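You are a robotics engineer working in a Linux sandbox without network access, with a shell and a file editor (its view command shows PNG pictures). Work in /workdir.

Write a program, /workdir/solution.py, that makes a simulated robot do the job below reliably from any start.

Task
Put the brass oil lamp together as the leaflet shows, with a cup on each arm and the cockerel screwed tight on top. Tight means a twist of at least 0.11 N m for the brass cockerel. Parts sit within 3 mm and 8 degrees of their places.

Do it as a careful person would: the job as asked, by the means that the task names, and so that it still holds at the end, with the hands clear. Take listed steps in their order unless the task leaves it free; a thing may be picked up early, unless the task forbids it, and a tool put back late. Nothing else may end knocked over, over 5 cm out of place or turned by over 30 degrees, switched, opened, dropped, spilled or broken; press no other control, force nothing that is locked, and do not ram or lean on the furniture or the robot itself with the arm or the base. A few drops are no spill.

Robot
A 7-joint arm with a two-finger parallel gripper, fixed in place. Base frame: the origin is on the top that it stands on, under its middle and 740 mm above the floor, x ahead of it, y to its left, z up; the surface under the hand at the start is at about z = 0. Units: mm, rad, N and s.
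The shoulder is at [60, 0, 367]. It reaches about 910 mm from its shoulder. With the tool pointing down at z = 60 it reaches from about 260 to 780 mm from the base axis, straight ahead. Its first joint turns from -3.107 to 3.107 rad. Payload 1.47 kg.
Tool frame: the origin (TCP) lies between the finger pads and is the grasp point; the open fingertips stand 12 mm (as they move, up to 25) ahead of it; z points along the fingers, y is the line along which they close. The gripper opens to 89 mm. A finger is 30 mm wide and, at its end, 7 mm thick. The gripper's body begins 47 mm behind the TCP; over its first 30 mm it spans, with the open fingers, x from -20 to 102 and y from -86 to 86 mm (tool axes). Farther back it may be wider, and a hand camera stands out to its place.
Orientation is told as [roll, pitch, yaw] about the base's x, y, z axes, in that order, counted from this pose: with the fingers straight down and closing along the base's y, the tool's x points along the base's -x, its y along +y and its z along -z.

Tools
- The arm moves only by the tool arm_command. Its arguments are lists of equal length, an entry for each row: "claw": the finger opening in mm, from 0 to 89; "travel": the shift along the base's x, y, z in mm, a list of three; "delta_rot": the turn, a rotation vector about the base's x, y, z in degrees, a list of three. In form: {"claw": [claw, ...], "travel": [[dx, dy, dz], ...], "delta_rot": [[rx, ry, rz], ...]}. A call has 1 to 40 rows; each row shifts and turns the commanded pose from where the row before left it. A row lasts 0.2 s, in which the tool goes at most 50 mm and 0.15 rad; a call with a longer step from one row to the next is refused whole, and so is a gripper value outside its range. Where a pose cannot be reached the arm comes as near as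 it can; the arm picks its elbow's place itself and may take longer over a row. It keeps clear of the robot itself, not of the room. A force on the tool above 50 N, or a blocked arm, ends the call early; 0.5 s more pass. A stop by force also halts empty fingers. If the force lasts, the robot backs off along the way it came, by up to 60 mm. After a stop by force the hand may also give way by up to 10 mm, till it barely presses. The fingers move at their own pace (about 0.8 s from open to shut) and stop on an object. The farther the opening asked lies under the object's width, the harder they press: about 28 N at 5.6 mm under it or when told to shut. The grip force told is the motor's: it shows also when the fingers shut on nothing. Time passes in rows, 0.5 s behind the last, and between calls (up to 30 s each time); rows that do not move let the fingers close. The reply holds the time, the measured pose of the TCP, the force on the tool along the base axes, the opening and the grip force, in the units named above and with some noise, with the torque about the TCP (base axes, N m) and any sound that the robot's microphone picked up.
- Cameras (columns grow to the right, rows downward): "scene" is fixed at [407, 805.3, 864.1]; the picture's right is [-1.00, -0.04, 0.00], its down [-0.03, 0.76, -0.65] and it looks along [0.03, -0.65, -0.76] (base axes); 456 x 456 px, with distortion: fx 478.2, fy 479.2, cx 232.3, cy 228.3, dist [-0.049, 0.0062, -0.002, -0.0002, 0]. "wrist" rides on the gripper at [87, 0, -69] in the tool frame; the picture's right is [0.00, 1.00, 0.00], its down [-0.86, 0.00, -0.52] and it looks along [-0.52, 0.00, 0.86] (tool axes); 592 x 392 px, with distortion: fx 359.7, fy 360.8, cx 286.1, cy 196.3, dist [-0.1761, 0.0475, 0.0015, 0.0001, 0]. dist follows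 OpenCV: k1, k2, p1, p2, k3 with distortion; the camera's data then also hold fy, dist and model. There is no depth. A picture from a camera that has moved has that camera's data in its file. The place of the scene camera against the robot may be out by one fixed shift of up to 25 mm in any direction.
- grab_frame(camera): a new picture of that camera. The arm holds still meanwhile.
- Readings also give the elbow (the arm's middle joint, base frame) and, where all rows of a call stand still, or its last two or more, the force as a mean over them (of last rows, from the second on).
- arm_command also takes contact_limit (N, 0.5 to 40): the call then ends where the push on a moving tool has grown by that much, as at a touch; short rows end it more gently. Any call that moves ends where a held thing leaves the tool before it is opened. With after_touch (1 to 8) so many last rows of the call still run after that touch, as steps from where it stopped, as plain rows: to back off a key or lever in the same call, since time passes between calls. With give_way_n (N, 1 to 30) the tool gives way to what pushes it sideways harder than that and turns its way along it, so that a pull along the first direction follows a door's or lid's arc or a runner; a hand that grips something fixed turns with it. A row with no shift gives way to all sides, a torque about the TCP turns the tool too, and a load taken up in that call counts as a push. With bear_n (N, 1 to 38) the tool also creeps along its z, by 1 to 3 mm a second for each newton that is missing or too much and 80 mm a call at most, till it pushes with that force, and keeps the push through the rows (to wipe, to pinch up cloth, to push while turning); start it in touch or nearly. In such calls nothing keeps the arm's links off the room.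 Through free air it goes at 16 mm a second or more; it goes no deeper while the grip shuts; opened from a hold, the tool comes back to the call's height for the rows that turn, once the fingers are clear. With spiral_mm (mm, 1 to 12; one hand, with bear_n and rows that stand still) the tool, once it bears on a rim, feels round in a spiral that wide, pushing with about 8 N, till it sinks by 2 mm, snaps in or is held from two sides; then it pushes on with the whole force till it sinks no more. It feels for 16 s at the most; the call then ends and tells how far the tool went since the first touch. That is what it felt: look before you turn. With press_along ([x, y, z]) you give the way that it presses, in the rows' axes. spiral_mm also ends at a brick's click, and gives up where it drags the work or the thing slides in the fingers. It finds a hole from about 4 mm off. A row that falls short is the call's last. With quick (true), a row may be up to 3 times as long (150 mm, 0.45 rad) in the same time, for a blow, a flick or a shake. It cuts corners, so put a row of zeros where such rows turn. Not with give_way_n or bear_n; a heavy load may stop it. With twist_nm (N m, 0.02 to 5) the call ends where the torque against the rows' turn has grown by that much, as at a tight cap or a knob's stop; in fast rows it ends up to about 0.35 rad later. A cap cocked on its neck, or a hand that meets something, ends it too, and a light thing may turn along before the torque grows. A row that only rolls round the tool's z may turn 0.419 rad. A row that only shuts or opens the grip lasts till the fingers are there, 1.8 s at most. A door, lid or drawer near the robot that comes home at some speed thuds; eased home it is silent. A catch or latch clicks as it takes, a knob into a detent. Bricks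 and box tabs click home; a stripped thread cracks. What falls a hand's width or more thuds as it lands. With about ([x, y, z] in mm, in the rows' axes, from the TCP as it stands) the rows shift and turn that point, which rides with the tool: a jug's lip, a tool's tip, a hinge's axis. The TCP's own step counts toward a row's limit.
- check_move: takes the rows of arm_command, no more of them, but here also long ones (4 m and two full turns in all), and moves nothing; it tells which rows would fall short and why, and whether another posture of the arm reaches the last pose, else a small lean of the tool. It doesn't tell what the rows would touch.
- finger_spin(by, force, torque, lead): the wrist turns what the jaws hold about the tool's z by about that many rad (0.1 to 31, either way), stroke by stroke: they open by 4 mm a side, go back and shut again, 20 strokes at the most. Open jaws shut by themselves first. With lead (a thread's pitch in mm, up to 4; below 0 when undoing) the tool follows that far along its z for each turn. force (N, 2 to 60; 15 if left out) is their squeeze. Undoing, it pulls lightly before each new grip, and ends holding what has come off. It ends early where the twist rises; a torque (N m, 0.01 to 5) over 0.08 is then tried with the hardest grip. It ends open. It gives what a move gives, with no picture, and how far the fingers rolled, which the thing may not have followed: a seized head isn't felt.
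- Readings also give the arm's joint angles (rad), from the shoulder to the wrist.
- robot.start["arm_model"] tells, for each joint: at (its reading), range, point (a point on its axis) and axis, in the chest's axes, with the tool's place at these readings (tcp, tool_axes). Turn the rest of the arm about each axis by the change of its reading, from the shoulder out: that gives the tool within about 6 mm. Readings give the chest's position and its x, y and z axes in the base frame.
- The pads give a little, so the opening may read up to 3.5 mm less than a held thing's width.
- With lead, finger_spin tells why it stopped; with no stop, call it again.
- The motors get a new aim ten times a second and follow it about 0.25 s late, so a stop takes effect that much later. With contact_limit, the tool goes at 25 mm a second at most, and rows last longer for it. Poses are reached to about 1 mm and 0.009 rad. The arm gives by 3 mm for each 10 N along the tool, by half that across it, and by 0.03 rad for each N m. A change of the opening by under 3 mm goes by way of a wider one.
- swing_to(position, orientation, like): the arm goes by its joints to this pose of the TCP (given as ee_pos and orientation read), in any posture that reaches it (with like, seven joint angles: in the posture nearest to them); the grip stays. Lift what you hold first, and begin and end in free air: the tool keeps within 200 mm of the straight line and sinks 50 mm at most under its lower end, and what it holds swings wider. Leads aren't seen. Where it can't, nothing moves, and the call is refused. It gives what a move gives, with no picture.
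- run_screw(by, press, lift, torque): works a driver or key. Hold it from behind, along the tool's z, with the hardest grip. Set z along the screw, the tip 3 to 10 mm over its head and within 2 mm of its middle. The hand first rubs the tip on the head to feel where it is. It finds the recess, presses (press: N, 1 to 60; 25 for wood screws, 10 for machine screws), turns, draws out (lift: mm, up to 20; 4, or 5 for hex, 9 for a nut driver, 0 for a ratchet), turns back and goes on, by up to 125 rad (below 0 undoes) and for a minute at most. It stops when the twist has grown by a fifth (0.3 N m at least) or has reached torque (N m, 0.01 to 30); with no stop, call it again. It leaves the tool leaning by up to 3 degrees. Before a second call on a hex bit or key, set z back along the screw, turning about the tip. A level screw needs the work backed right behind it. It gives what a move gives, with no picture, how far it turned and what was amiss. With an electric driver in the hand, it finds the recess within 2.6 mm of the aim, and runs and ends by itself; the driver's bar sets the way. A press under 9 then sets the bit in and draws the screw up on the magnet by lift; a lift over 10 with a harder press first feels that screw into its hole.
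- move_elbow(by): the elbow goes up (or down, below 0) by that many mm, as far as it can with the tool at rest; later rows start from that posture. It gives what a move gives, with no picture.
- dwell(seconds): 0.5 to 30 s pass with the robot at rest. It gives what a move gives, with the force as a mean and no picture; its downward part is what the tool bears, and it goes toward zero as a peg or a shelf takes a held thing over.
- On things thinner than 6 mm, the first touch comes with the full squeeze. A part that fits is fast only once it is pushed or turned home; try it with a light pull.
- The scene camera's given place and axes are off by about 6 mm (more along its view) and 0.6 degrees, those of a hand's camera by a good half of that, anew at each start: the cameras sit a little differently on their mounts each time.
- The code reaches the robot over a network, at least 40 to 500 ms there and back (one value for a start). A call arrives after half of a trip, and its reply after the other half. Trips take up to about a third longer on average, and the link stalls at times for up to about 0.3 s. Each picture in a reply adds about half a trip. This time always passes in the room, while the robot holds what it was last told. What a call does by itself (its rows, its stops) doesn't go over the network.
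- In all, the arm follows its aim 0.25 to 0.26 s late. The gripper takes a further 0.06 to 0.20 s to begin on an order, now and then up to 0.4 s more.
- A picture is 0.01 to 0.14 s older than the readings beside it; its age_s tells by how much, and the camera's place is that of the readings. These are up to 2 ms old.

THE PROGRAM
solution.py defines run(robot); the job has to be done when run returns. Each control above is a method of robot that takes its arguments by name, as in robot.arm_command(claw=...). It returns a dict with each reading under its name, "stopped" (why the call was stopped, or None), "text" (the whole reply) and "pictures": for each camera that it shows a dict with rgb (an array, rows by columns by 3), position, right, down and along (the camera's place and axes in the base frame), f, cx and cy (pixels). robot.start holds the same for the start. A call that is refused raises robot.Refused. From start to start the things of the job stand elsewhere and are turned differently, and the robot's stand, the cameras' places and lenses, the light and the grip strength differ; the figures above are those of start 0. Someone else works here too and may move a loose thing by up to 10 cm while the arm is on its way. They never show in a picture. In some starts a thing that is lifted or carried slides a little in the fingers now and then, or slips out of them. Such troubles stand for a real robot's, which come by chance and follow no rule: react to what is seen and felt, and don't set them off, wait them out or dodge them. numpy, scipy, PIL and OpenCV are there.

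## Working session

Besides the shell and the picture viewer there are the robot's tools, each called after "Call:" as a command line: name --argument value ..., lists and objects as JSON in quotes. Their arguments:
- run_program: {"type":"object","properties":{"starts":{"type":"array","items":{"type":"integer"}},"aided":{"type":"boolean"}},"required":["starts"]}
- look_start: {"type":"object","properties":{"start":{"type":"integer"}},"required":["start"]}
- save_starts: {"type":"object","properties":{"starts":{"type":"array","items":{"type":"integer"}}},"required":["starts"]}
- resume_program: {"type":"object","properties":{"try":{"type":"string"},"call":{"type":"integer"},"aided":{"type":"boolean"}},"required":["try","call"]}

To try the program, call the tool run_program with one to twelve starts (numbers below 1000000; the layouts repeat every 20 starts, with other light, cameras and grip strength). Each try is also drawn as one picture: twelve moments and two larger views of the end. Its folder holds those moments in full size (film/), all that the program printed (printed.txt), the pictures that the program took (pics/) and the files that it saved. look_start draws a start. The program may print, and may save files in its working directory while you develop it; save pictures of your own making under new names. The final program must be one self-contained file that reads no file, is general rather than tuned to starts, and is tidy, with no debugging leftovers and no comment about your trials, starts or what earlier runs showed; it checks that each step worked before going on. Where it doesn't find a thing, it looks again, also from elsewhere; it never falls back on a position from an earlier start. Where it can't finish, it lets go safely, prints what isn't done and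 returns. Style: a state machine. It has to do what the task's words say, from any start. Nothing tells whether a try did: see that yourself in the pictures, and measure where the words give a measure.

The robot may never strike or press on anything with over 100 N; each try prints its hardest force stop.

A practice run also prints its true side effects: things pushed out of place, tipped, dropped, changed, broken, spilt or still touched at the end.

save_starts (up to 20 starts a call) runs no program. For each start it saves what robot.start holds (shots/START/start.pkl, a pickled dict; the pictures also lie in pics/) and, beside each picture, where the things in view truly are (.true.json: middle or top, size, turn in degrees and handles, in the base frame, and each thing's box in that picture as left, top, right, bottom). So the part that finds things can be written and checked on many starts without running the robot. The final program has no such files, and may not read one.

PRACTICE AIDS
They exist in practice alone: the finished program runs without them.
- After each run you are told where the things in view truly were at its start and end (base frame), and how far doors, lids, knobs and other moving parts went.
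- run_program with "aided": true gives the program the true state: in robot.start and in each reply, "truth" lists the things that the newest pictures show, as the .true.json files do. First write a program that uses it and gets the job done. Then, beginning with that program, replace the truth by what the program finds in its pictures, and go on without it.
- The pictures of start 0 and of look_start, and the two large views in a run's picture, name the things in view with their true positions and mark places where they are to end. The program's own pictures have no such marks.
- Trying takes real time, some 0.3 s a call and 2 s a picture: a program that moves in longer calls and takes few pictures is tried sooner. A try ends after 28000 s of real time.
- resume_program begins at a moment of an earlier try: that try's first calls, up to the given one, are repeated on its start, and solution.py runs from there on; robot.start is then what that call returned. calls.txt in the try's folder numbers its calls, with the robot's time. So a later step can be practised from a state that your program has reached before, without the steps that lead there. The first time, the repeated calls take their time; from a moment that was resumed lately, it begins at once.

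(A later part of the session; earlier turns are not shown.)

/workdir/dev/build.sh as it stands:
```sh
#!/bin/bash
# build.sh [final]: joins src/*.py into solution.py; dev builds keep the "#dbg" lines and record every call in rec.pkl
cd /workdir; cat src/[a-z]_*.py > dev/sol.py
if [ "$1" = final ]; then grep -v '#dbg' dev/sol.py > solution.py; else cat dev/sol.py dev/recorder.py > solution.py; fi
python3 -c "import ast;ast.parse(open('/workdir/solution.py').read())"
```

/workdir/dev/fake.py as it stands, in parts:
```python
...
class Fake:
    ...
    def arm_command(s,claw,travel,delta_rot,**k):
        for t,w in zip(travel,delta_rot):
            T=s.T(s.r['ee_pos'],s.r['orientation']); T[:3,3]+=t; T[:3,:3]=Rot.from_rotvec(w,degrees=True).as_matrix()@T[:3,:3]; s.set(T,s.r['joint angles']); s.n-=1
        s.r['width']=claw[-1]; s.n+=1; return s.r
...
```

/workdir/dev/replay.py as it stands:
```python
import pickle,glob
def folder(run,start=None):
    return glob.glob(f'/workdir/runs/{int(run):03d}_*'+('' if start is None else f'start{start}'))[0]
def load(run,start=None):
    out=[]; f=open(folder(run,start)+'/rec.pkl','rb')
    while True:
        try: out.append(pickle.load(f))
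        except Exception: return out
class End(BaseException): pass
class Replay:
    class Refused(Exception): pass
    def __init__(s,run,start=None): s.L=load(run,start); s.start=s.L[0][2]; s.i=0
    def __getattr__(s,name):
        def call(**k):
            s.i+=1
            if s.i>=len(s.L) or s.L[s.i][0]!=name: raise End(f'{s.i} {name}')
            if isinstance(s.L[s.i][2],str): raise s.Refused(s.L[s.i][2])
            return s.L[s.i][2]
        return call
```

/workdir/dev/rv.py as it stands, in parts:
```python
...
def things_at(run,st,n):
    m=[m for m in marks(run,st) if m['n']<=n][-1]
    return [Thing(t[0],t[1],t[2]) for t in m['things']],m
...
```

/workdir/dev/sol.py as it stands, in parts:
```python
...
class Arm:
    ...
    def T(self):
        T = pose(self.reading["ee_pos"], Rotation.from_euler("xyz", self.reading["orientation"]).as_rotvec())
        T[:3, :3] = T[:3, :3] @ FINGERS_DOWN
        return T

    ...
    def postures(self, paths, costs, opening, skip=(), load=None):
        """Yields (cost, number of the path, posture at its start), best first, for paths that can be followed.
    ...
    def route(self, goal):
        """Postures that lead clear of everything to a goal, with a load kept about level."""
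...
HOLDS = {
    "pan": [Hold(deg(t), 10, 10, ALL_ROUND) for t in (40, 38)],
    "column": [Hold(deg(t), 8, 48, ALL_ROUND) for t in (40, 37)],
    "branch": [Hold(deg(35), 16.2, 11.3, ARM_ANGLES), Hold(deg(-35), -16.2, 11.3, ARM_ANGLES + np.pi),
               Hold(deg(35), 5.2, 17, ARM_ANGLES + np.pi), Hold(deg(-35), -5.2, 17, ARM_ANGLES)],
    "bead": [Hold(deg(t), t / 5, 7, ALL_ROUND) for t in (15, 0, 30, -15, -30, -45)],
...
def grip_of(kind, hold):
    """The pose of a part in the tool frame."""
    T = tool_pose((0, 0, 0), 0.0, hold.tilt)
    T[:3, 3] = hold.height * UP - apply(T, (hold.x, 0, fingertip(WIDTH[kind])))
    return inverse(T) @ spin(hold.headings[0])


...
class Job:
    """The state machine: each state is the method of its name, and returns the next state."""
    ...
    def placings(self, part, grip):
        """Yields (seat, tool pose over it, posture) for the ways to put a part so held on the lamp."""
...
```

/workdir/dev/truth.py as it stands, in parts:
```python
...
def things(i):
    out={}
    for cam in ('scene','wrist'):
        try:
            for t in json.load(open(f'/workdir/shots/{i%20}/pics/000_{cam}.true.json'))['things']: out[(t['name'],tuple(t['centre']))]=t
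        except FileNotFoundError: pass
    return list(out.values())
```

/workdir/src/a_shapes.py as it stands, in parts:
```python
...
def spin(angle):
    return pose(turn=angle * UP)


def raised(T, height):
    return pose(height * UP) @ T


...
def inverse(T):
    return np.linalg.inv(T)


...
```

```bash
cd /workdir && cat > solution.py <<'EOF'
def run(robot):
    def show(tag,r): print(tag,r['clock'],r['ee_pos'][2],r['orientation'][2],r['ft_force'][2],r['ft_torque'],(r['stopped'] or '')[:40],[l for l in r['text'].split('\n') if l.split(':')[0] not in ('clock','ee_pos','orientation','ft_force','ft_torque','width','grip_force','joint angles','elbow','chest position','chest axes','stopped','mean force') and 'joints allow' not in l])
    z=[[0,0,0]]
    show('start',robot.dwell(seconds=0.5))
    for i in range(22):
        r=robot.arm_command(claw=[0]*3,travel=z*3,delta_rot=[[0,0,-3]]+z*2)
        show(i,r)
        if r['ft_torque'][2]>0.26: break
EOF
```

```text
(no output)
```

Call:
resume_program --try "009_start0" --call 244

```text
start 0: the program ran to its end; ended at 477 s after 11 calls; force stops 0; side effects: lamp cockerel is still touched; picture: runs/011_start0/film.png
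truly, at the start (base frame, mm): lamp foot middle [400.0, 88.0, 102.0], turned 104.0 degrees; drip pan middle [523.0, 231.0, 11.0], turned 47.0 degrees; tall column middle [601.0, 126.0, 33.0], turned 163.0 degrees; three-armed branch middle [251.0, -61.0, 13.0], turned -41.0 degrees; oil cup middle [697.0, 349.0, 17.0], turned 46.0 degrees; oil cup middle [527.0, 13.0, 17.0], turned -149.0 degrees; oil cup middle [353.0, 331.0, 17.0], turned 155.0 degrees; round bead middle [287.0, -232.0, 18.0], turned -165.0 degrees; brass cockerel middle [282.0, 173.0, 34.0], turned 57.0 degrees; leaflet middle [614.0, -100.0, 133.0], turned -135.0 degrees
truly, at the end (base frame, mm): lamp foot middle [398.0, 88.0, 102.0], turned 103.0 degrees; drip pan middle [398.0, 88.0, 51.0], turned 69.0 degrees; tall column middle [398.0, 88.0, 95.0], turned 116.0 degrees; three-armed branch middle [414.0, 86.0, 141.0], turned -96.0 degrees; oil cup middle [697.0, 349.0, 17.0], turned 46.0 degrees; oil cup middle [527.0, 13.0, 17.0], turned -149.0 degrees; oil cup middle [353.0, 331.0, 17.0], turned 155.0 degrees; round bead middle [398.0, 88.0, 172.0], turned -108.0 degrees; brass cockerel middle [397.0, 88.0, 224.0], turned 31.0 degrees; leaflet middle [614.0, -100.0, 133.0], turned -135.0 degrees
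start 464.9 213.8 -2.101 0.6 [-0.19, -0.1, 0.02]  []
0 466.1 213.8 -2.154 -1.2 [0.21, 0.11, -0.03]  []
1 467.2 213.8 -2.204 -0.3 [-0.03, -0.16, 0.05]  []
2 468.4 213.8 -2.253 1.1 [0.19, 0.16, 0.01]  []
3 469.6 213.8 -2.307 0.4 [-0.02, 0.0, 0.09]  []
4 471.0 213.8 -2.36 0.4 [0.08, 0.01, 0.14]  []
5 472.2 213.7 -2.41 0.3 [-0.12, -0.15, 0.17]  []
6 473.4 213.7 -2.461 0.3 [0.17, 0.18, 0.03]  []
7 474.5 213.6 -2.512 0.7 [0.11, 0.08, 0.14]  []
8 475.7 213.6 -2.564 1.3 [0.11, 0.0, 0.26]  []
9 476.9 213.6 -2.615 1.3 [-0.03, -0.03, 0.31]  []
```

```bash
cd /workdir && dev/build.sh && cd dev && cat >> rv.py <<'EOF'
def job_at(run,st,n,robot=None):
    """a Job in the state of the last mark up to call n"""
    L=load(run,st); th,m=things_at(run,st,n)
    j=Job(robot or type('R',(),{'start':L[0][2]})); j.things[:]=th; j.foot=[t for t in th if t.kind=='foot'][0]
    j.part=None if m['part'] is None else th[m['part']]; j.eye.error=m['error']; j.eye.calibrated=True
    j.room.leaflet,j.room.fixed,j.room.fence=m['leaflet'],m['fixed'],m['fence']; vars(j).update(m['extra']); j.arm.claw=m['claw']
    j.arm.load=None if m['grip'] is None else (j.part,m['grip'])
    j.arm.reading=[r for _,_,r in L[:n+1] if isinstance(r,dict) and 'ee_pos' in r][-1]
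    return j
EOF
cat > t5.py <<'EOF'
from rv import *
j=job_at(9,3,280); p=j.part; print(p.position,j.room.fence,j.arm.T[:3,3])
for h in HOLDS['cup']:
    g=grip_of('cup',h); ends=[p.T@spin(a)@inverse(g) for a in h.headings]; paths=[(raised(e,49),e) for e in ends]
    f=list(j.arm.postures(paths,np.zeros(len(paths)),66,[p]))
    print(np.degrees(h.tilt).round(),'place',len(list(j.placings(p,g))),'pick',len(f),[j.arm.route(q) is not None for _,_,q in f[:3]])
EOF
python3 t5.py
```

```text
[ 110.85 -147.4     0.  ] (np.float64(-523.6920395027912), np.float64(475.87933877616246), 220.0) [ 157.1 -159.8  123.1]
15.0 place 60 pick 0 []
0.0 place 12 pick 0 []
30.0 place 66 pick 0 []
-15.0 place 47 pick 0 []
-30.0 place 62 pick 0 []
40.0 place 67 pick 0 []
-45.0 place 46 pick 0 []
-55.0 place 47 pick 0 []
```

```bash
cd /workdir; ls; ls runs | tail -20; wc -l src/*; cat dev/build.sh; cat src/a_shapes.py
```

```text
dev
pics
runs
shots
solution.py
src
start0
002_start0
003_start0
004_start3
005_start0
005_start18
005_start3
006_start3
007_start3
008_start0
008_start3
009_start0
009_start18
009_start3
010_start18
011_start0
  221 src/a_shapes.py
  410 src/b_vision.py
  312 src/c_arm.py
  385 src/d_job.py
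 1328 total
#!/bin/bash
# build.sh [final]: joins src/*.py into solution.py; dev builds keep the "#dbg" lines and record every call in rec.pkl
cd /workdir; cat src/[a-z]_*.py > dev/sol.py
if [ "$1" = final ]; then grep -v '#dbg' dev/sol.py > solution.py; else cat dev/sol.py dev/recorder.py > solution.py; fi
python3 -c "import ast;ast.parse(open('/workdir/solution.py').read())"
"""Assembles the brass oil lamp: pan, column, branch and bead go down the rod of the foot,
the cockerel is screwed on top, and a cup goes on each arm.

Parts are found and measured by fitting their outlines in the hand camera's pictures.
Lengths are in mm, angles in rad; a pose is a 4 x 4 matrix in the base frame.
"""
import itertools
from collections import Counter, namedtuple
from copy import copy
from enum import Enum

import cv2
import numpy as np
from scipy.spatial import cKDTree
from scipy.spatial.transform import Rotation

UP = np.array([0.0, 0.0, 1.0])
FINGERS_DOWN = np.diag([-1.0, 1.0, -1.0])
deg = np.radians


class Trouble(Exception):
    """A step did not go as planned."""


class Slipped(Exception):
    """The part is no longer between the fingers."""


class NoWay(Trouble):
    """The arm has no clear way to where it should go."""


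# ---------------------------------------------------------------- geometry

def pose(position=(0, 0, 0), turn=(0, 0, 0)):
    T = np.eye(4)
    T[:3, :3] = Rotation.from_rotvec(turn).as_matrix()
    T[:3, 3] = position
    return T


def spin(angle):
    return pose(turn=angle * UP)


def raised(T, height):
    return pose(height * UP) @ T


def apply(T, points):
    return np.asarray(points) @ T[:3, :3].T + T[:3, 3]


def inverse(T):
    return np.linalg.inv(T)


def turn_between(A, B):
    """The rotation vector, in base axes, that takes the axes of A to those of B."""
    return Rotation.from_matrix(B[..., :3, :3] @ np.swapaxes(A[..., :3, :3], -1, -2)).as_rotvec()


def norm(v):
    return np.linalg.norm(v, axis=-1)


def wrap(angle):
    return (angle + np.pi) % (2 * np.pi) - np.pi


def bearing(v):
    return np.arctan2(v[1], v[0])


def lean(T):
    """How far the z axis of T is from the vertical."""
    return np.arccos(np.clip(T[2, 2], -1, 1))


def stood(T):
    """The nearest pose that is upright on the table."""
    return pose(T[:3, 3] * [1, 1, 0]) @ spin(bearing(T[:2, 0]))


def tool_pose(position, heading, tilt):
    """Fingers down, then swung forward by tilt; a positive tilt brings the camera lower."""
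    T = pose(position) @ spin(heading) @ pose(turn=(0, -tilt, 0))
    T[:3, :3] = T[:3, :3] @ FINGERS_DOWN
    return T


def heading_of(T):
    return bearing(T[:2, 1]) - np.pi / 2


def tilt_of(T):
    return np.arctan2(-T[2, 0], -T[2, 2])


def grid(*axes):
    return np.array(list(itertools.product(*axes)), float)


# ---------------------------------------------------------------- shapes, as lists of convex pieces

def turned(profile, sides=32, x=0.0):
    a = np.arange(sides) * 2 * np.pi / sides
    rings = [np.c_[x + r * np.cos(a), r * np.sin(a), np.full(sides, z)] for r, z in profile]
    return [np.vstack(pair) for pair in zip(rings, rings[1:])]


def tube(path, radius):
    a = np.arange(10) * 2 * np.pi / 10
    along = np.gradient(np.array(path, float), axis=0)
    along /= norm(along)[:, None]
    rings = [np.c_[x - dz * radius * np.cos(a), radius * np.sin(a), z + dx * radius * np.cos(a)]
             for (x, z), (dx, dz) in zip(path, along)]
    return [np.vstack(pair) for pair in zip(rings, rings[1:])]


def plate(corners, half):
    return np.array([(x, y, z) for y in (-half, half) for x, z in corners], float)


ROD_TOP = 205.0
PEG_RADIUS, PEG_FOOT, PEG_TOP = 64.0, 10.0, 21.5
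ARM_ANGLES = np.arange(3) * 2 * np.pi / 3
BRANCH_ARM = (tube([(13, 12), (22, 17.5), (30, 17.5), (45, 6), (60, 5)], 3.8)
              + turned([(8.5, 1.5), (12.2, 9), (12.2, PEG_FOOT), (3.7, PEG_FOOT), (3.7, PEG_TOP)],
                       20, PEG_RADIUS))
SHAPES = {
    "foot": turned([(62.1, 0), (62.3, 3.5), (56, 5), (55.4, 9.3), (50, 9.7), (42.8, 19.4), (30, 24), (16.5, 31.6),
                    (14.4, 35), (18.2, 40), (3.8, 40), (3.8, 202.5), (2.5, ROD_TOP)], 48),
    "pan": turned([(47, 0), (55, 3.5), (61.3, 12.1), (68.1, 13.4), (68.1, 14.3), (60, 14), (52, 5), (44, 3), (13, 3),
                   (13, 22)], 48),
    "column": turned([(16.2, 0), (16.3, 3.5), (10.5, 6.6), (18, 15.5), (19, 20.6), (16.1, 27.7), (11.1, 35.4),
                      (8.8, 52), (13.4, 54.8), (9.8, 58.2), (14.1, 62), (14.1, 66)]),
    "branch": turned([(13.7, 0), (13.7, 26)]) + [apply(spin(a), p) for a in ARM_ANGLES for p in BRANCH_ARM],
    "bead": turned([(14.1, 0), (14.1, 2.6), (8.8, 5.9), (15.2, 13), (17, 17.6), (15.6, 22), (8.3, 29.4), (14, 33.3),
                    (14.1, 36)]),
    "cockerel": turned([(14.8, 0), (14.8, 14.8), (12.5, 17.6), (3, 22)]) + [plate(p, 4.9) for p in (
        [(-3.8, 22), (4.1, 22), (4.3, 27.5), (-4.1, 27.5)],
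        [(-4.1, 27.5), (4.3, 27.5), (11.9, 31.6), (16.2, 38.3), (-1, 42.5), (-14.3, 33)],
        [(16.2, 38.3), (16.3, 50.4), (5.5, 45.5), (-1, 42.5)],
        [(-1, 42.5), (-8.1, 46.5), (-20.5, 42), (-14.3, 33)],
        [(-8.1, 46.5), (-20.5, 42), (-26.7, 56.8), (-18.7, 64.7), (-12.9, 62.3)],
        [(16.3, 50.4), (23.8, 58.4), (18.9, 64.1), (11.9, 67.5), (9.8, 61.3), (5.5, 45.5)])],
    "cup": turned([(11.9, 0), (11.8, 13.6), (18.8, 18.3), (21.7, 23.9), (23.1, 34)]),
}
PARTS = ["foot", "pan", "column", "branch", "bead", "cockerel", "cup", "cup", "cup"]
SEAT = {"pan": 40.0, "column": 62.0, "branch": 128.0, "bead": 154.0, "cockerel": 190.0}
SPINS = {"branch": deg(np.arange(0, 120, 12)), "cockerel": deg(np.arange(0, 360, 20))}
WAVY = {"pan": 1.3}
LEAFLET_WIDTH, LEAFLET_DEPTH, LEAFLET_HEIGHT = 424.0, 175.0, 265.0


def skin(pieces, spacing):
    """Points about so far apart all over a shape."""
    points = []
    for piece in pieces:
        half = len(piece) // 2
        loops = [np.vstack([np.linspace(a, b, int(norm(piece - np.roll(piece, 1, 0))[1:half].max() / spacing) + 2)
                            for a, b in zip(loop, np.roll(loop, -1, 0))]) for loop in (piece[:half], piece[half:])]
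        points.append(np.linspace(*loops, int(norm(loops[0] - loops[1]).max() / spacing) + 2).reshape(-1, 3))
    points = np.vstack(points)
    return points[np.unique(np.round(points / spacing), axis=0, return_index=True)[1]]


SKINS = {kind: skin(pieces, 6.0) for kind, pieces in SHAPES.items()}


class Thing:
    """A part and where it is: on the "table", in the "hand" or on the "lamp"."""

    def __init__(self, kind, T, where="table", pieces=None):
        self.kind, self.T, self.where = kind, T, where
        self.pieces = pieces or SHAPES[kind]
        points = np.vstack(SHAPES[kind])
        self.radius, self.height = norm(points[:, :2]).max(), points[:, 2].max()

    def at(self, T):
        return Thing(self.kind, T, self.where, self.pieces)

    @property
    def position(self):
        return self.T[:3, 3]

    @property
    def middle(self):
        return apply(self.T, (0, 0, min(self.height / 2, 34)))


def fingertip(opening):
    """How far the fingertips stand ahead of the TCP."""
    return np.sqrt(66.0 ** 2 - (opening / 2 - 5.5) ** 2) - 41.0


def finger_boxes(opening):
    """Pads, their backs and the knuckles, as (low corner, high corner) in the tool frame."""
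    y, z = opening / 2, fingertip(opening)
    one = np.array([[(-15, y, z - 49), (15, y + 7, z)],
                    [(-9, y + 7, z - 49), (9, y + 14, z - 6)],
                    [(-14, y + 2, z - 62), (14, y + 24, z - 40)]])
    return np.vstack([one, np.sort(one * [1, -1, 1], axis=1)])


def body_boxes(opening):
    """Links, housing, counterweight, camera with its stalk, and wrist."""
    y, z = 50 + 0.42 * opening, fingertip(opening) - 64
    return np.array([[(-8, -y, -85), (8, -opening / 2, z)], [(-8, opening / 2, -85), (8, y, z)],
                     [(-25, -52, -90), (25, 52, -49)], [(-35, -50, -151), (35, 50, -90)],
                     [(-54, -18, -119), (-30, 18, -83)],
                     [(73, -14, -100), (101, 14, -65)], [(73, -14, -95), (110, 14, -78)],
                     [(30, -6, -130), (80, 6, -90)], [(-40, -45, -295), (40, 45, -151)]], float)


def box_corners(boxes):
    return boxes[:, grid((0, 1), (0, 1), (0, 1)).astype(int), np.arange(3)]
```

```bash
cd /workdir; cat src/b_vision.py
```

```text
# ---------------------------------------------------------------- pictures

class View:
    """An undistorted picture with its camera's pose and maps of what looks like brass or paper."""

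    def __init__(self, picture, tool=None, opening=0.0, offset=0.0):
        height, width = picture["rgb"].shape[:2]
        self.size = np.array([width * 1.2, height * 1.2]).astype(int)
        self.f, self.centre = picture["f"], self.size / 2
        lens = np.array([[self.f, 0, picture["cx"]], [0, picture.get("fy", self.f), picture["cy"]], [0, 0, 1]])
        ideal = np.array([[self.f, 0, self.centre[0]], [0, self.f, self.centre[1]], [0, 0, 1]])
        u, v = cv2.initUndistortRectifyMap(lens, np.array(picture.get("dist", np.zeros(5)), float), None, ideal,
                                           tuple(self.size.tolist()), cv2.CV_32FC1)
        rgb = cv2.remap(picture["rgb"].astype(np.float32), u, v, cv2.INTER_CUBIC,
                        borderMode=cv2.BORDER_REPLICATE).clip(0, 255)
        self.inside = (u > 1) & (v > 1) & (u < width - 2) & (v < height - 2)
        self.tone = np.sqrt(rgb)
        logs = np.log(cv2.GaussianBlur(rgb, (0, 0), 0.7) + 6)
        self.red, self.yellow = logs[..., 0] - logs[..., 1], logs[..., 1] - logs[..., 2]
        around = cv2.medianBlur((self.yellow.clip(0, 0.38) * 600).astype(np.uint8), 61) / 600
        glint = ((rgb[..., 0] - 215) / 25).clip(0, 1) * ((rgb[..., 0] - rgb[..., 2]) / 40 + 0.4).clip(0, 1)
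        self.brass = np.maximum(((self.yellow - 0.36 - 0.42 * around) / 0.16 + 0.5).clip(0, 1),
                                glint).astype(np.float32)
        axes = Rotation.from_matrix(np.c_[picture["right"], picture["down"], picture["along"]])
        self.stated = self.T = pose(np.array(picture["position"]) - offset, axes.as_rotvec())
        self.tool, self.opening = tool, opening

    def project(self, points):
        local = (points - self.T[:3, 3]) @ self.T[:3, :3]
        return local[..., :2] / np.maximum(local[..., 2:], 5.0) * self.f + self.centre

    def on_level(self, pixels, z):
        """Where the rays through these pixels meet the height z; far away if they do not."""
        pixels = np.reshape(pixels, (-1, 2))
        rays = np.c_[(pixels - self.centre) / self.f, np.ones(len(pixels))] @ self.T[:3, :3].T
        return self.T[:3, 3] + rays * ((z - self.T[2, 3]) / np.minimum(rays[:, 2:], -1e-3))

    def scale(self, point):
        """Pixels to the mm at a point."""
        return self.f / max((point - self.T[:3, 3]) @ self.T[:3, 2], 5.0)

    def shows(self, point):
        return bool(sample(self.inside, self.project(point)[None])[0] > 0.5) and self.scale(point) < 8

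    def mask(self, shapes, grow=0):
        """The pixels covered by (pieces, pose) pairs."""
        covered = np.zeros(self.size[::-1], np.uint8)
        for pieces, T in shapes:
            for piece in pieces:
                points = apply(T, piece)
                if ((points - self.T[:3, 3]) @ self.T[:3, 2]).min() > 10:
                    fill(covered, self.project(points))
        return cv2.dilate(covered, disc(grow)) > 0

    def fingers(self, grow):
        shapes = [] if self.tool is None else [(box_corners(finger_boxes(self.opening)), self.tool)]
        return self.mask(shapes, grow)


def disc(radius):
    return cv2.getStructuringElement(cv2.MORPH_ELLIPSE, (2 * int(radius) + 1,) * 2)


def fill(canvas, pixels):
    cv2.fillConvexPoly(canvas, cv2.convexHull(np.round(pixels * 16).astype(np.int32)), 1, shift=4)


def sample(image, pixels):
    pixels = np.asarray(pixels, np.float32)
    lines = pixels if pixels.ndim == 3 else pixels[None]
    values = cv2.remap(image.astype(np.float32, copy=False), lines[..., 0], lines[..., 1], cv2.INTER_LINEAR)
    return values if pixels.ndim == 3 else values[0]


def outline(view, thing):
    """Points of a part, in its own frame, that lie on its outline, and the outline's normals there."""
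    fine = 3
    hulls = []
    for piece in thing.pieces:
        pixels = view.project(apply(thing.T, piece))
        order = cv2.convexHull(pixels.astype(np.float32), returnPoints=False)[:, 0]
        hulls.append((piece[order], pixels[order]))
    every = np.vstack([pixels for _, pixels in hulls])
    low, high = np.maximum(every.min(0), 0) - 4, np.minimum(every.max(0), view.size) + 4
    if (high - low).min() < 9 or np.abs(every).max() > 5000:
        return np.zeros((0, 3)), np.zeros((0, 2))
    covered = np.zeros(((high - low) * fine).astype(int)[::-1], np.uint8)
    for _, pixels in hulls:
        fill(covered, (pixels - low) * fine)
    points, normals = [], []
    for corners, pixels in hulls:
        sides = np.roll(pixels, -1, 0) - pixels
        lengths = norm(sides) + 1e-9
        ends = np.r_[0, np.cumsum(lengths)]
        steps = np.arange(1.0, ends[-1], 2.0)
        side = np.searchsorted(ends, steps) - 1
        share = ((steps - ends[side]) / lengths[side])[:, None]
        normal = sides[side, ::-1] * [1, -1] / lengths[side, None]
        at = pixels[side] + sides[side] * share
        free = ((at > 0) & (at < view.size)).all(1)
        for out in (0.7, 2.5):
            u, v = np.round((at + out * normal - low) * fine).astype(int).clip(0, np.array(covered.shape[::-1]) - 1).T
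            free &= covered[v, u] == 0
        points.append((corners[side] * (1 - share) + np.roll(corners, -1, 0)[side] * share)[free])
        normals.append(normal[free])
    return np.vstack(points), np.vstack(normals)


def find_edges(view, pixels, normals, reach):
    """Along each normal: how far off the step from brass to background is, and whether there is one."""
    steps = np.arange(-reach - 4, reach + 4.01, 0.5)
    lines = pixels[:, None] + steps[None, :, None] * normals[:, None]
    tone = sample(view.tone, lines)
    kernel = np.r_[np.ones(7) / 7, 0, 0, -np.ones(6) / 6].astype(np.float32)
    drop = cv2.filter2D(sample(view.brass, lines), -1, kernel[None], borderType=cv2.BORDER_REPLICATE)
    slope = np.zeros_like(drop)
    slope[:, 1:-1] = norm(tone[:, 2:] - tone[:, :-2])
    peak = (slope >= np.roll(slope, 1, 1)) & (slope > np.roll(slope, -1, 1)) & (np.abs(steps) <= reach)
    merit = peak * drop.clip(0) * slope / (slope + 0.7) * (1 - 0.3 * (steps / reach) ** 2)
    rows, best = np.arange(len(pixels)), merit.argmax(1).clip(1, len(steps) - 2)
    left, top, right = (slope[rows, best + k] for k in (-1, 0, 1))
    between = 0.25 * (left - right) / np.minimum(left - 2 * top + right, -1e-3)
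    return steps[best] + between.clip(-0.5, 0.5), merit[rows, best] > 0.1


def nudged(T, change, pivot):
    """T shifted and turned in its own axes about a point of its own."""
    return T @ pose(pivot + change[:3], change[3:]) @ pose(-pivot)


class Eye:
    """Measures parts in the hand camera's pictures, and that camera's error on its mount."""

    def __init__(self):
        self.error = np.zeros(6)
        self.calibrated = False

    def correct(self, view, error=None):
        error = self.error if error is None else error
        if view.tool is not None:
            view.T = view.stated @ pose(error[:3], error[3:])
        return view

    def blocked(self, view, others):
        """Pixels that tell nothing: outside the picture, or on other parts."""
        return (cv2.dilate((~view.inside).astype(np.uint8), disc(5)) > 0) | view.mask(
            [(t.pieces, t.T) for t in others], 3 if self.calibrated else 6)

    def fit(self, things, views, spread, others=(), reach=6.0, calibrate=False):
        """Moves things onto their outlines in the views. spread is how far each may be off, as shifts and
        turns in its own axes. Returns the share of each outline that met an edge, and its length."""
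        count = len(things)
        sigma = np.r_[np.tile(spread, count), np.repeat((4.0, 0.006) if calibrate else (1e-6, 1e-9), 3)]
        starts, mount = [t.T.copy() for t in things], self.error.copy()
        pivots = [apply(inverse(t.T), t.middle) for t in things]
        x = np.zeros(len(sigma))
        pairs = []
        for view in views:
            self.correct(view)
            fingers = view.fingers(5 if self.calibrated else 14)
            for k, thing in enumerate(things):
                rest = [t for t in dict.fromkeys([*things, *others]) if t is not thing]
                pairs.append((k, view, self.blocked(view, rest) | fingers))

        def misses(k, view, points, edges, normals, own, error):
            self.correct(view, mount + error)
            seen = view.project(apply(nudged(starts[k], own, pivots[k]), points))
            return ((seen - edges) * normals).sum(1)

        for wide in (1.0, 0.6, 0.3, 0.0, 0.0):
            blocks, met, length = [], np.zeros(count), np.zeros(count)
            for k, view, blocked in pairs:
                self.correct(view)
                points, normals = outline(view, things[k])
                if len(points) < 8:
                    continue
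                pixels = view.project(apply(things[k].T, points))
                usable = sample(blocked, pixels) == 0
                if usable.sum() < 8:
                    continue
                points, normals, pixels = points[usable], normals[usable], pixels[usable]
                scale = view.scale(things[k].middle)
                wavy = WAVY.get(things[k].kind, 0) * scale
                off, found = find_edges(view, pixels, normals, max(2.5, wide * reach * scale) + wavy)
                met[k] += (found & (np.abs(off) < 0.9 + 0.3 * scale + wavy)).sum()
                length[k] += len(off)
                if found.sum() < 6:
                    continue
                data = (k, view, points[found], (pixels + off[:, None] * normals)[found], normals[found])
                columns = np.r_[6 * k:6 * k + 6, len(x) - 6:len(x)]
                now = misses(*data, *np.split(x[columns], 2))
                slopes = np.zeros((len(now), 12))
                for j in range(12 if calibrate else 6):
                    slopes[:, j] = (misses(*data, *np.split(x[columns] + 1e-4 * np.eye(12)[j], 2)) - now) / 1e-4
                blocks.append((columns, slopes * sigma[columns], now, max(0.7, wide * reach * scale / 2), 0.6 + wavy))
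            step = np.zeros(len(x))
            for narrow in (1.0, 0.7, 0.5, 0.35):
                H, g = np.eye(len(x)), x / sigma
                for columns, J, now, soft, noise in blocks:
                    left = now + J @ step[columns]
                    weight = min(1.5, 75 / len(now)) / noise ** 2 / (1 + (left / max(noise, soft * narrow)) ** 2)
                    H[np.ix_(columns, columns)] += J.T @ (J * weight[:, None])
                    g[columns] += J.T @ (weight * now)
                step = -np.linalg.solve(H, g)
            x += step * sigma
            self.error = mount + x[-6:]
            for k, thing in enumerate(things):
                thing.T = nudged(starts[k], x[6 * k:6 * k + 6], pivots[k])
        for view in views:
            self.correct(view)
        return met / np.maximum(length, 1), length

    def sees(self, thing, view, others, within=3.5):
        """Whether a picture shows a thing where it is thought to be."""
        trial = thing.at(thing.T)
        share, length = self.fit([trial], [view], (3, 3, 1, 0.002, 0.002, 0.03), others, reach=3)
        dbg("  sees", thing.kind, share, length, trial.position - thing.position)  #dbg
        return share[0] > 0.4 and length[0] > 20 and norm(trial.position - thing.position) < within


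class Likeness:
    """The edges that a part shows when it is first gripped, by which a later slide in the fingers is measured."""

    def __init__(self, thing, view):
        slope = self.slopes(view)
        strength = norm(slope)
        rows, columns = np.nonzero(view.mask([(thing.pieces, thing.T)], 2) & view.inside & ~view.fingers(3)
                                   & (strength > 0.6))
        pixels, normals = np.c_[columns, rows], slope[rows, columns] / strength[rows, columns, None]
        crest = strength[rows, columns] >= np.maximum(*(sample(strength, pixels + s * normals) for s in (-1, 1)))
        chosen = np.random.default_rng(0).permutation(np.flatnonzero(crest))[:500]
        pixels, self.normals = pixels[chosen], normals[chosen]
        surface = apply(inverse(view.T) @ thing.T, skin(thing.pieces, 1.0))
        nearest = cKDTree(surface[:, :2] / surface[:, 2:] * view.f + view.centre).query(pixels, 12)[1]
        rays = np.c_[(pixels - view.centre) / view.f, np.ones(len(pixels))]
        self.points = apply(inverse(view.tool) @ view.T, rays * surface[nearest, 2].min(1, keepdims=True))
        self.pivot = self.points.mean(0)

    @staticmethod
    def slopes(view, blur=0.9):
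        tone = cv2.GaussianBlur(view.tone, (0, 0), blur)
        both = np.stack([cv2.Sobel(tone, -1, *d, scale=1 / 8) for d in ((1, 0), (0, 1))], -1)
        return both[..., 0, :] + both[..., 1, :] + both[..., 2, :]

    def slide(self, view):
        """The part's move in the tool frame since it was gripped, and how well the edges then match."""
        eye = apply(inverse(view.tool), view.T[:3, 3]) * [1, 0, 1]
        along = (self.pivot * [1, 0, 1] - eye) / norm(self.pivot * [1, 0, 1] - eye)
        axes = np.array([np.cross((0, 1, 0), along), along])

        def match(trials, blur):
            slope = self.slopes(view, blur)
            slope /= norm(slope)[..., None] + 0.15
            scores = []
            for chunk in np.array_split(trials, len(trials) // 500 + 1):
                turns = Rotation.from_rotvec(np.outer(chunk[:, 2], (0, 1, 0))).as_matrix()
                moved = (self.points - self.pivot) @ turns.transpose(0, 2, 1) + (self.pivot + chunk[:, :2] @ axes)[:, None]
                found = sample(slope, view.project(apply(view.tool, moved)))
                scores.append(((found * self.normals).sum(-1) ** 4).mean(1))
            return np.concatenate(scores)

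        trials = grid(np.arange(-16, 16.1, 0.8), np.arange(-15, 15.1, 3), deg(np.arange(-16, 16.1, 2)))
        seeds = np.vstack([np.zeros(3), trials[np.argsort(-match(trials, 2.0))[:8]]])
        for step in ((0.4, 1.2, 0.014), (0.15, 0.4, 0.005)):
            trials = (seeds[:, None] + grid(*[range(-2, 3)] * 3) * step).reshape(-1, 3)
            scores = match(trials, 0.9).reshape(len(seeds), -1)
            seeds = trials.reshape(len(seeds), -1, 3)[np.arange(len(seeds)), scores.argmax(1)]
        scores = scores.max(1) * np.r_[1.1, np.ones(len(seeds) - 1)]
        best = seeds[scores.argmax()]
        return nudged(np.eye(4), np.r_[best[:2] @ axes, 0, best[2], 0], self.pivot), scores.max()


# ---------------------------------------------------------------- finding things

def brass_spots(view, ignore):
    """The middles of brass patches, as (place at half a cup's height, radius)."""
    brass = (view.brass > 0.5) & (view.red < 0.55) & (view.red > 0.0) & view.inside & ~ignore
    depth = cv2.distanceTransform(cv2.morphologyEx(brass.astype(np.uint8), cv2.MORPH_CLOSE, disc(2)), cv2.DIST_L2, 5)
    depth = cv2.GaussianBlur(depth, (0, 0), 1.0)
    pixels = np.argwhere((depth > 1.8) & (depth >= cv2.dilate(depth, disc(6))))[:, ::-1]
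    spots = [(p, depth[v, u] / view.scale(p)) for (u, v), p in zip(pixels, view.on_level(pixels, 17.0))]
    return [(p, r) for p, r in spots if 4 < r < 85 and norm(p[:2]) < 1050]


def overlap(view, maps, thing, slack):
    """How well a part's silhouette covers brass and is ringed by none, at its best shift within slack.
    Returns that match, the share of the silhouette in sight, and the shift on the table."""
    middle = thing.middle
    scale = view.scale(middle)
    pieces = [view.project(apply(thing.T, p)) for p in thing.pieces]
    ring, slack = int(max(3, 6 * scale)), int(slack * scale) + 1
    every = np.vstack(pieces)
    low = np.floor(np.maximum(every.min(0), -30)).astype(int) - ring - 1
    size = np.ceil(np.minimum(every.max(0), view.size + 30)).astype(int) + ring + 2 - low
    body = np.zeros(size[::-1], np.uint8)
    for pixels in pieces:
        fill(body, pixels - low)
    halo = (cv2.dilate(body, disc(ring)) - body).astype(np.float32)
    body = body.astype(np.float32)
    shift = np.float32([[1, 0, slack - low[0]], [0, 1, slack - low[1]]])
    known, brass = (cv2.warpAffine(image, shift, tuple((size + 2 * slack).tolist())) for image in maps)
    seen, hit, spill = (cv2.matchTemplate(image, stencil, cv2.TM_CCORR)
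                        for image, stencil in ((known, body), (brass, body), (brass, halo)))
    match = hit / (seen + 1.5 * spill + 0.05 * body.sum())
    v, u = np.unravel_index(match.argmax(), match.shape)
    moved = view.on_level(view.project(middle) + [u - slack, v - slack], middle[2])[0] - middle
    return match[v, u], seen[v, u] / body.sum(), moved


def best_pose(sights, trials, slack):
    """Of some trial poses of a part, the one that the views bear out best, shifted into place, and its match."""
    best = (0.0, trials[0])
    for trial in trials:
        results = [(*overlap(view, maps, trial, slack), view.scale(trial.middle)) for view, maps in sights]
        results = [(match, moved, share ** 3 * scale ** 2) for match, share, moved, scale in results if share > 0.55]
        if results:
            match, moved, weight = (np.array(column) for column in zip(*results))
            score = match @ weight / weight.sum()
            if score > best[0]:
                best = (score, trial.at(pose(np.average(moved, 0, weight * (match + 1e-6) ** 2)) @ trial.T))
    return best


def guess_parts(views, unknowns, models):
    """Where such parts may be standing, as (match, part), best first."""
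    spots = sorted((s for view, unknown in zip(views, unknowns) for s in brass_spots(view, unknown)),
                   key=lambda s: -s[1])
    seeds = []
    for place, radius in spots:
        if all(norm(place - other) > max(16, size) for other, size in seeds):
            seeds.append((place, radius))
    sights = [(view, ((~unknown).astype(np.float32), view.brass * ~unknown)) for view, unknown in zip(views, unknowns)]
    guesses = []
    for place, radius in seeds[:50]:
        near = sorted((s for s in sights if s[0].shows(place) and sample(s[1][0], [s[0].project(place)])[0]),
                      key=lambda s: -s[0].scale(place))[:4]
        if not near or np.mean([sample(cv2.blur(maps[1], (9, 9)), [view.project(place)]) for view, maps in near]) < 0.3:
            continue
        for model in models:
            if (radius > 30) == (model.kind in ("foot", "pan")):
                trials = [model.at(pose(place * [1, 1, 0]) @ spin(a)) for a in SPINS.get(model.kind, [0.0])]
                score, trial = best_pose(near[:2], trials, 14 + radius / 4)
                if score > 0.35:
                    guesses.append(best_pose(near, [trial], 8))
    return sorted((g for g in guesses if g[0] > 0.45), key=lambda g: -g[0])


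def find_clutter(views, unknowns, around):
    """Points over whatever lies on the table in a colour that is neither wood nor brass."""
    cells = grid(np.arange(-800, 801, 15), np.arange(-800, 801, 15), [20]) + around * [1, 1, 0]
    wood = np.median([view.red[~unknown][::20].mean() for view, unknown in zip(views, unknowns)])
    odd, seen = np.zeros(len(cells)), np.zeros(len(cells))
    for view, unknown in zip(views, unknowns):
        pixels = view.project(cells)
        known = sample(~unknown, pixels)
        odd += known * ((sample(view.red, pixels) > wood + 0.3) | (sample(view.red, pixels) < -0.15))
        seen += known
    return cells[odd > 0.5 * seen + 0.2] + 30 * UP


def woodiness(view):
    """A hue that is higher for the table's wood than for paper, and the pixels where it can be read."""
    hue = cv2.GaussianBlur(view.red - 0.5 * view.yellow, (0, 0), 1.5)
    plain = view.inside & (view.brass < 0.3) & ~view.fingers(14)
    return hue, plain


def find_leaflet(views, around):
    """The pose of the leaflet's lower edge (x along it, y towards its back), and how well it matched."""
    cell, cells = 10.0, 171
    ticks = (np.arange(cells) - cells // 2) * cell
    floor = np.stack(np.meshgrid(ticks, ticks), -1) + around[:2]
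    maps = [woodiness(view) for view in views]
    level = np.percentile(np.concatenate([hue[plain][::7] for hue, plain in maps]), 85) - 0.07

    def paper_at(z):
        total, count = np.zeros((cells, cells)), np.full((cells, cells), 0.3)
        for view, (hue, plain) in zip(views, maps):
            pixels = view.project(np.dstack([floor, np.full((cells, cells), z)]))
            seen = sample(plain, pixels)
            total += seen * ((level - sample(hue, pixels)) / 0.03).clip(-1, 1)
            count += seen
        return (total / count).astype(np.float32)

    half, slope = LEAFLET_WIDTH / 2, LEAFLET_DEPTH / LEAFLET_HEIGHT
    across = np.linspace(-half + 12, half - 12, 9)
    groups = [(1.0, [(x, z * slope + 10, z) for x in across for z in (0, 50, 130)]),
              (-0.6, [(x, y, 0) for x in across for y in (-10, -40)]),
              (-0.5, [(s * (half + x), y, 0) for s in (-1, 1) for x in (12, 35) for y in (5, 25)])]
    layers = {z: paper_at(z) for z in (0, 50, 130)}
    best = (-np.inf, None)
    for angle in deg(np.arange(0, 360, 2)):
        score = np.zeros((cells, cells), np.float32)
        for weight, points in groups:
            for x, y, z in apply(spin(angle), points):
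                shift = np.float32([[1, 0, -x / cell], [0, 1, -y / cell]])
                score += weight / len(points) * cv2.warpAffine(layers[round(z)], shift, (cells, cells))
        score[(floor - around[:2]) @ spin(angle)[:2, 1] < 0] = -np.inf
        v, u = np.unravel_index(score.argmax(), score.shape)
        if score[v, u] > best[0]:
            best = (score[v, u], pose((*floor[v, u], 0)) @ spin(angle))
    return best[1], best[0] / 2.1


def leaflet_sheet(leaflet, margin):
    x = LEAFLET_WIDTH / 2 + margin
    return [np.array([(s * x, y, z) for s in (-1, 1)
                      for y, z in ((0, 0), (LEAFLET_DEPTH, LEAFLET_HEIGHT), (LEAFLET_DEPTH, 0))])], leaflet
```

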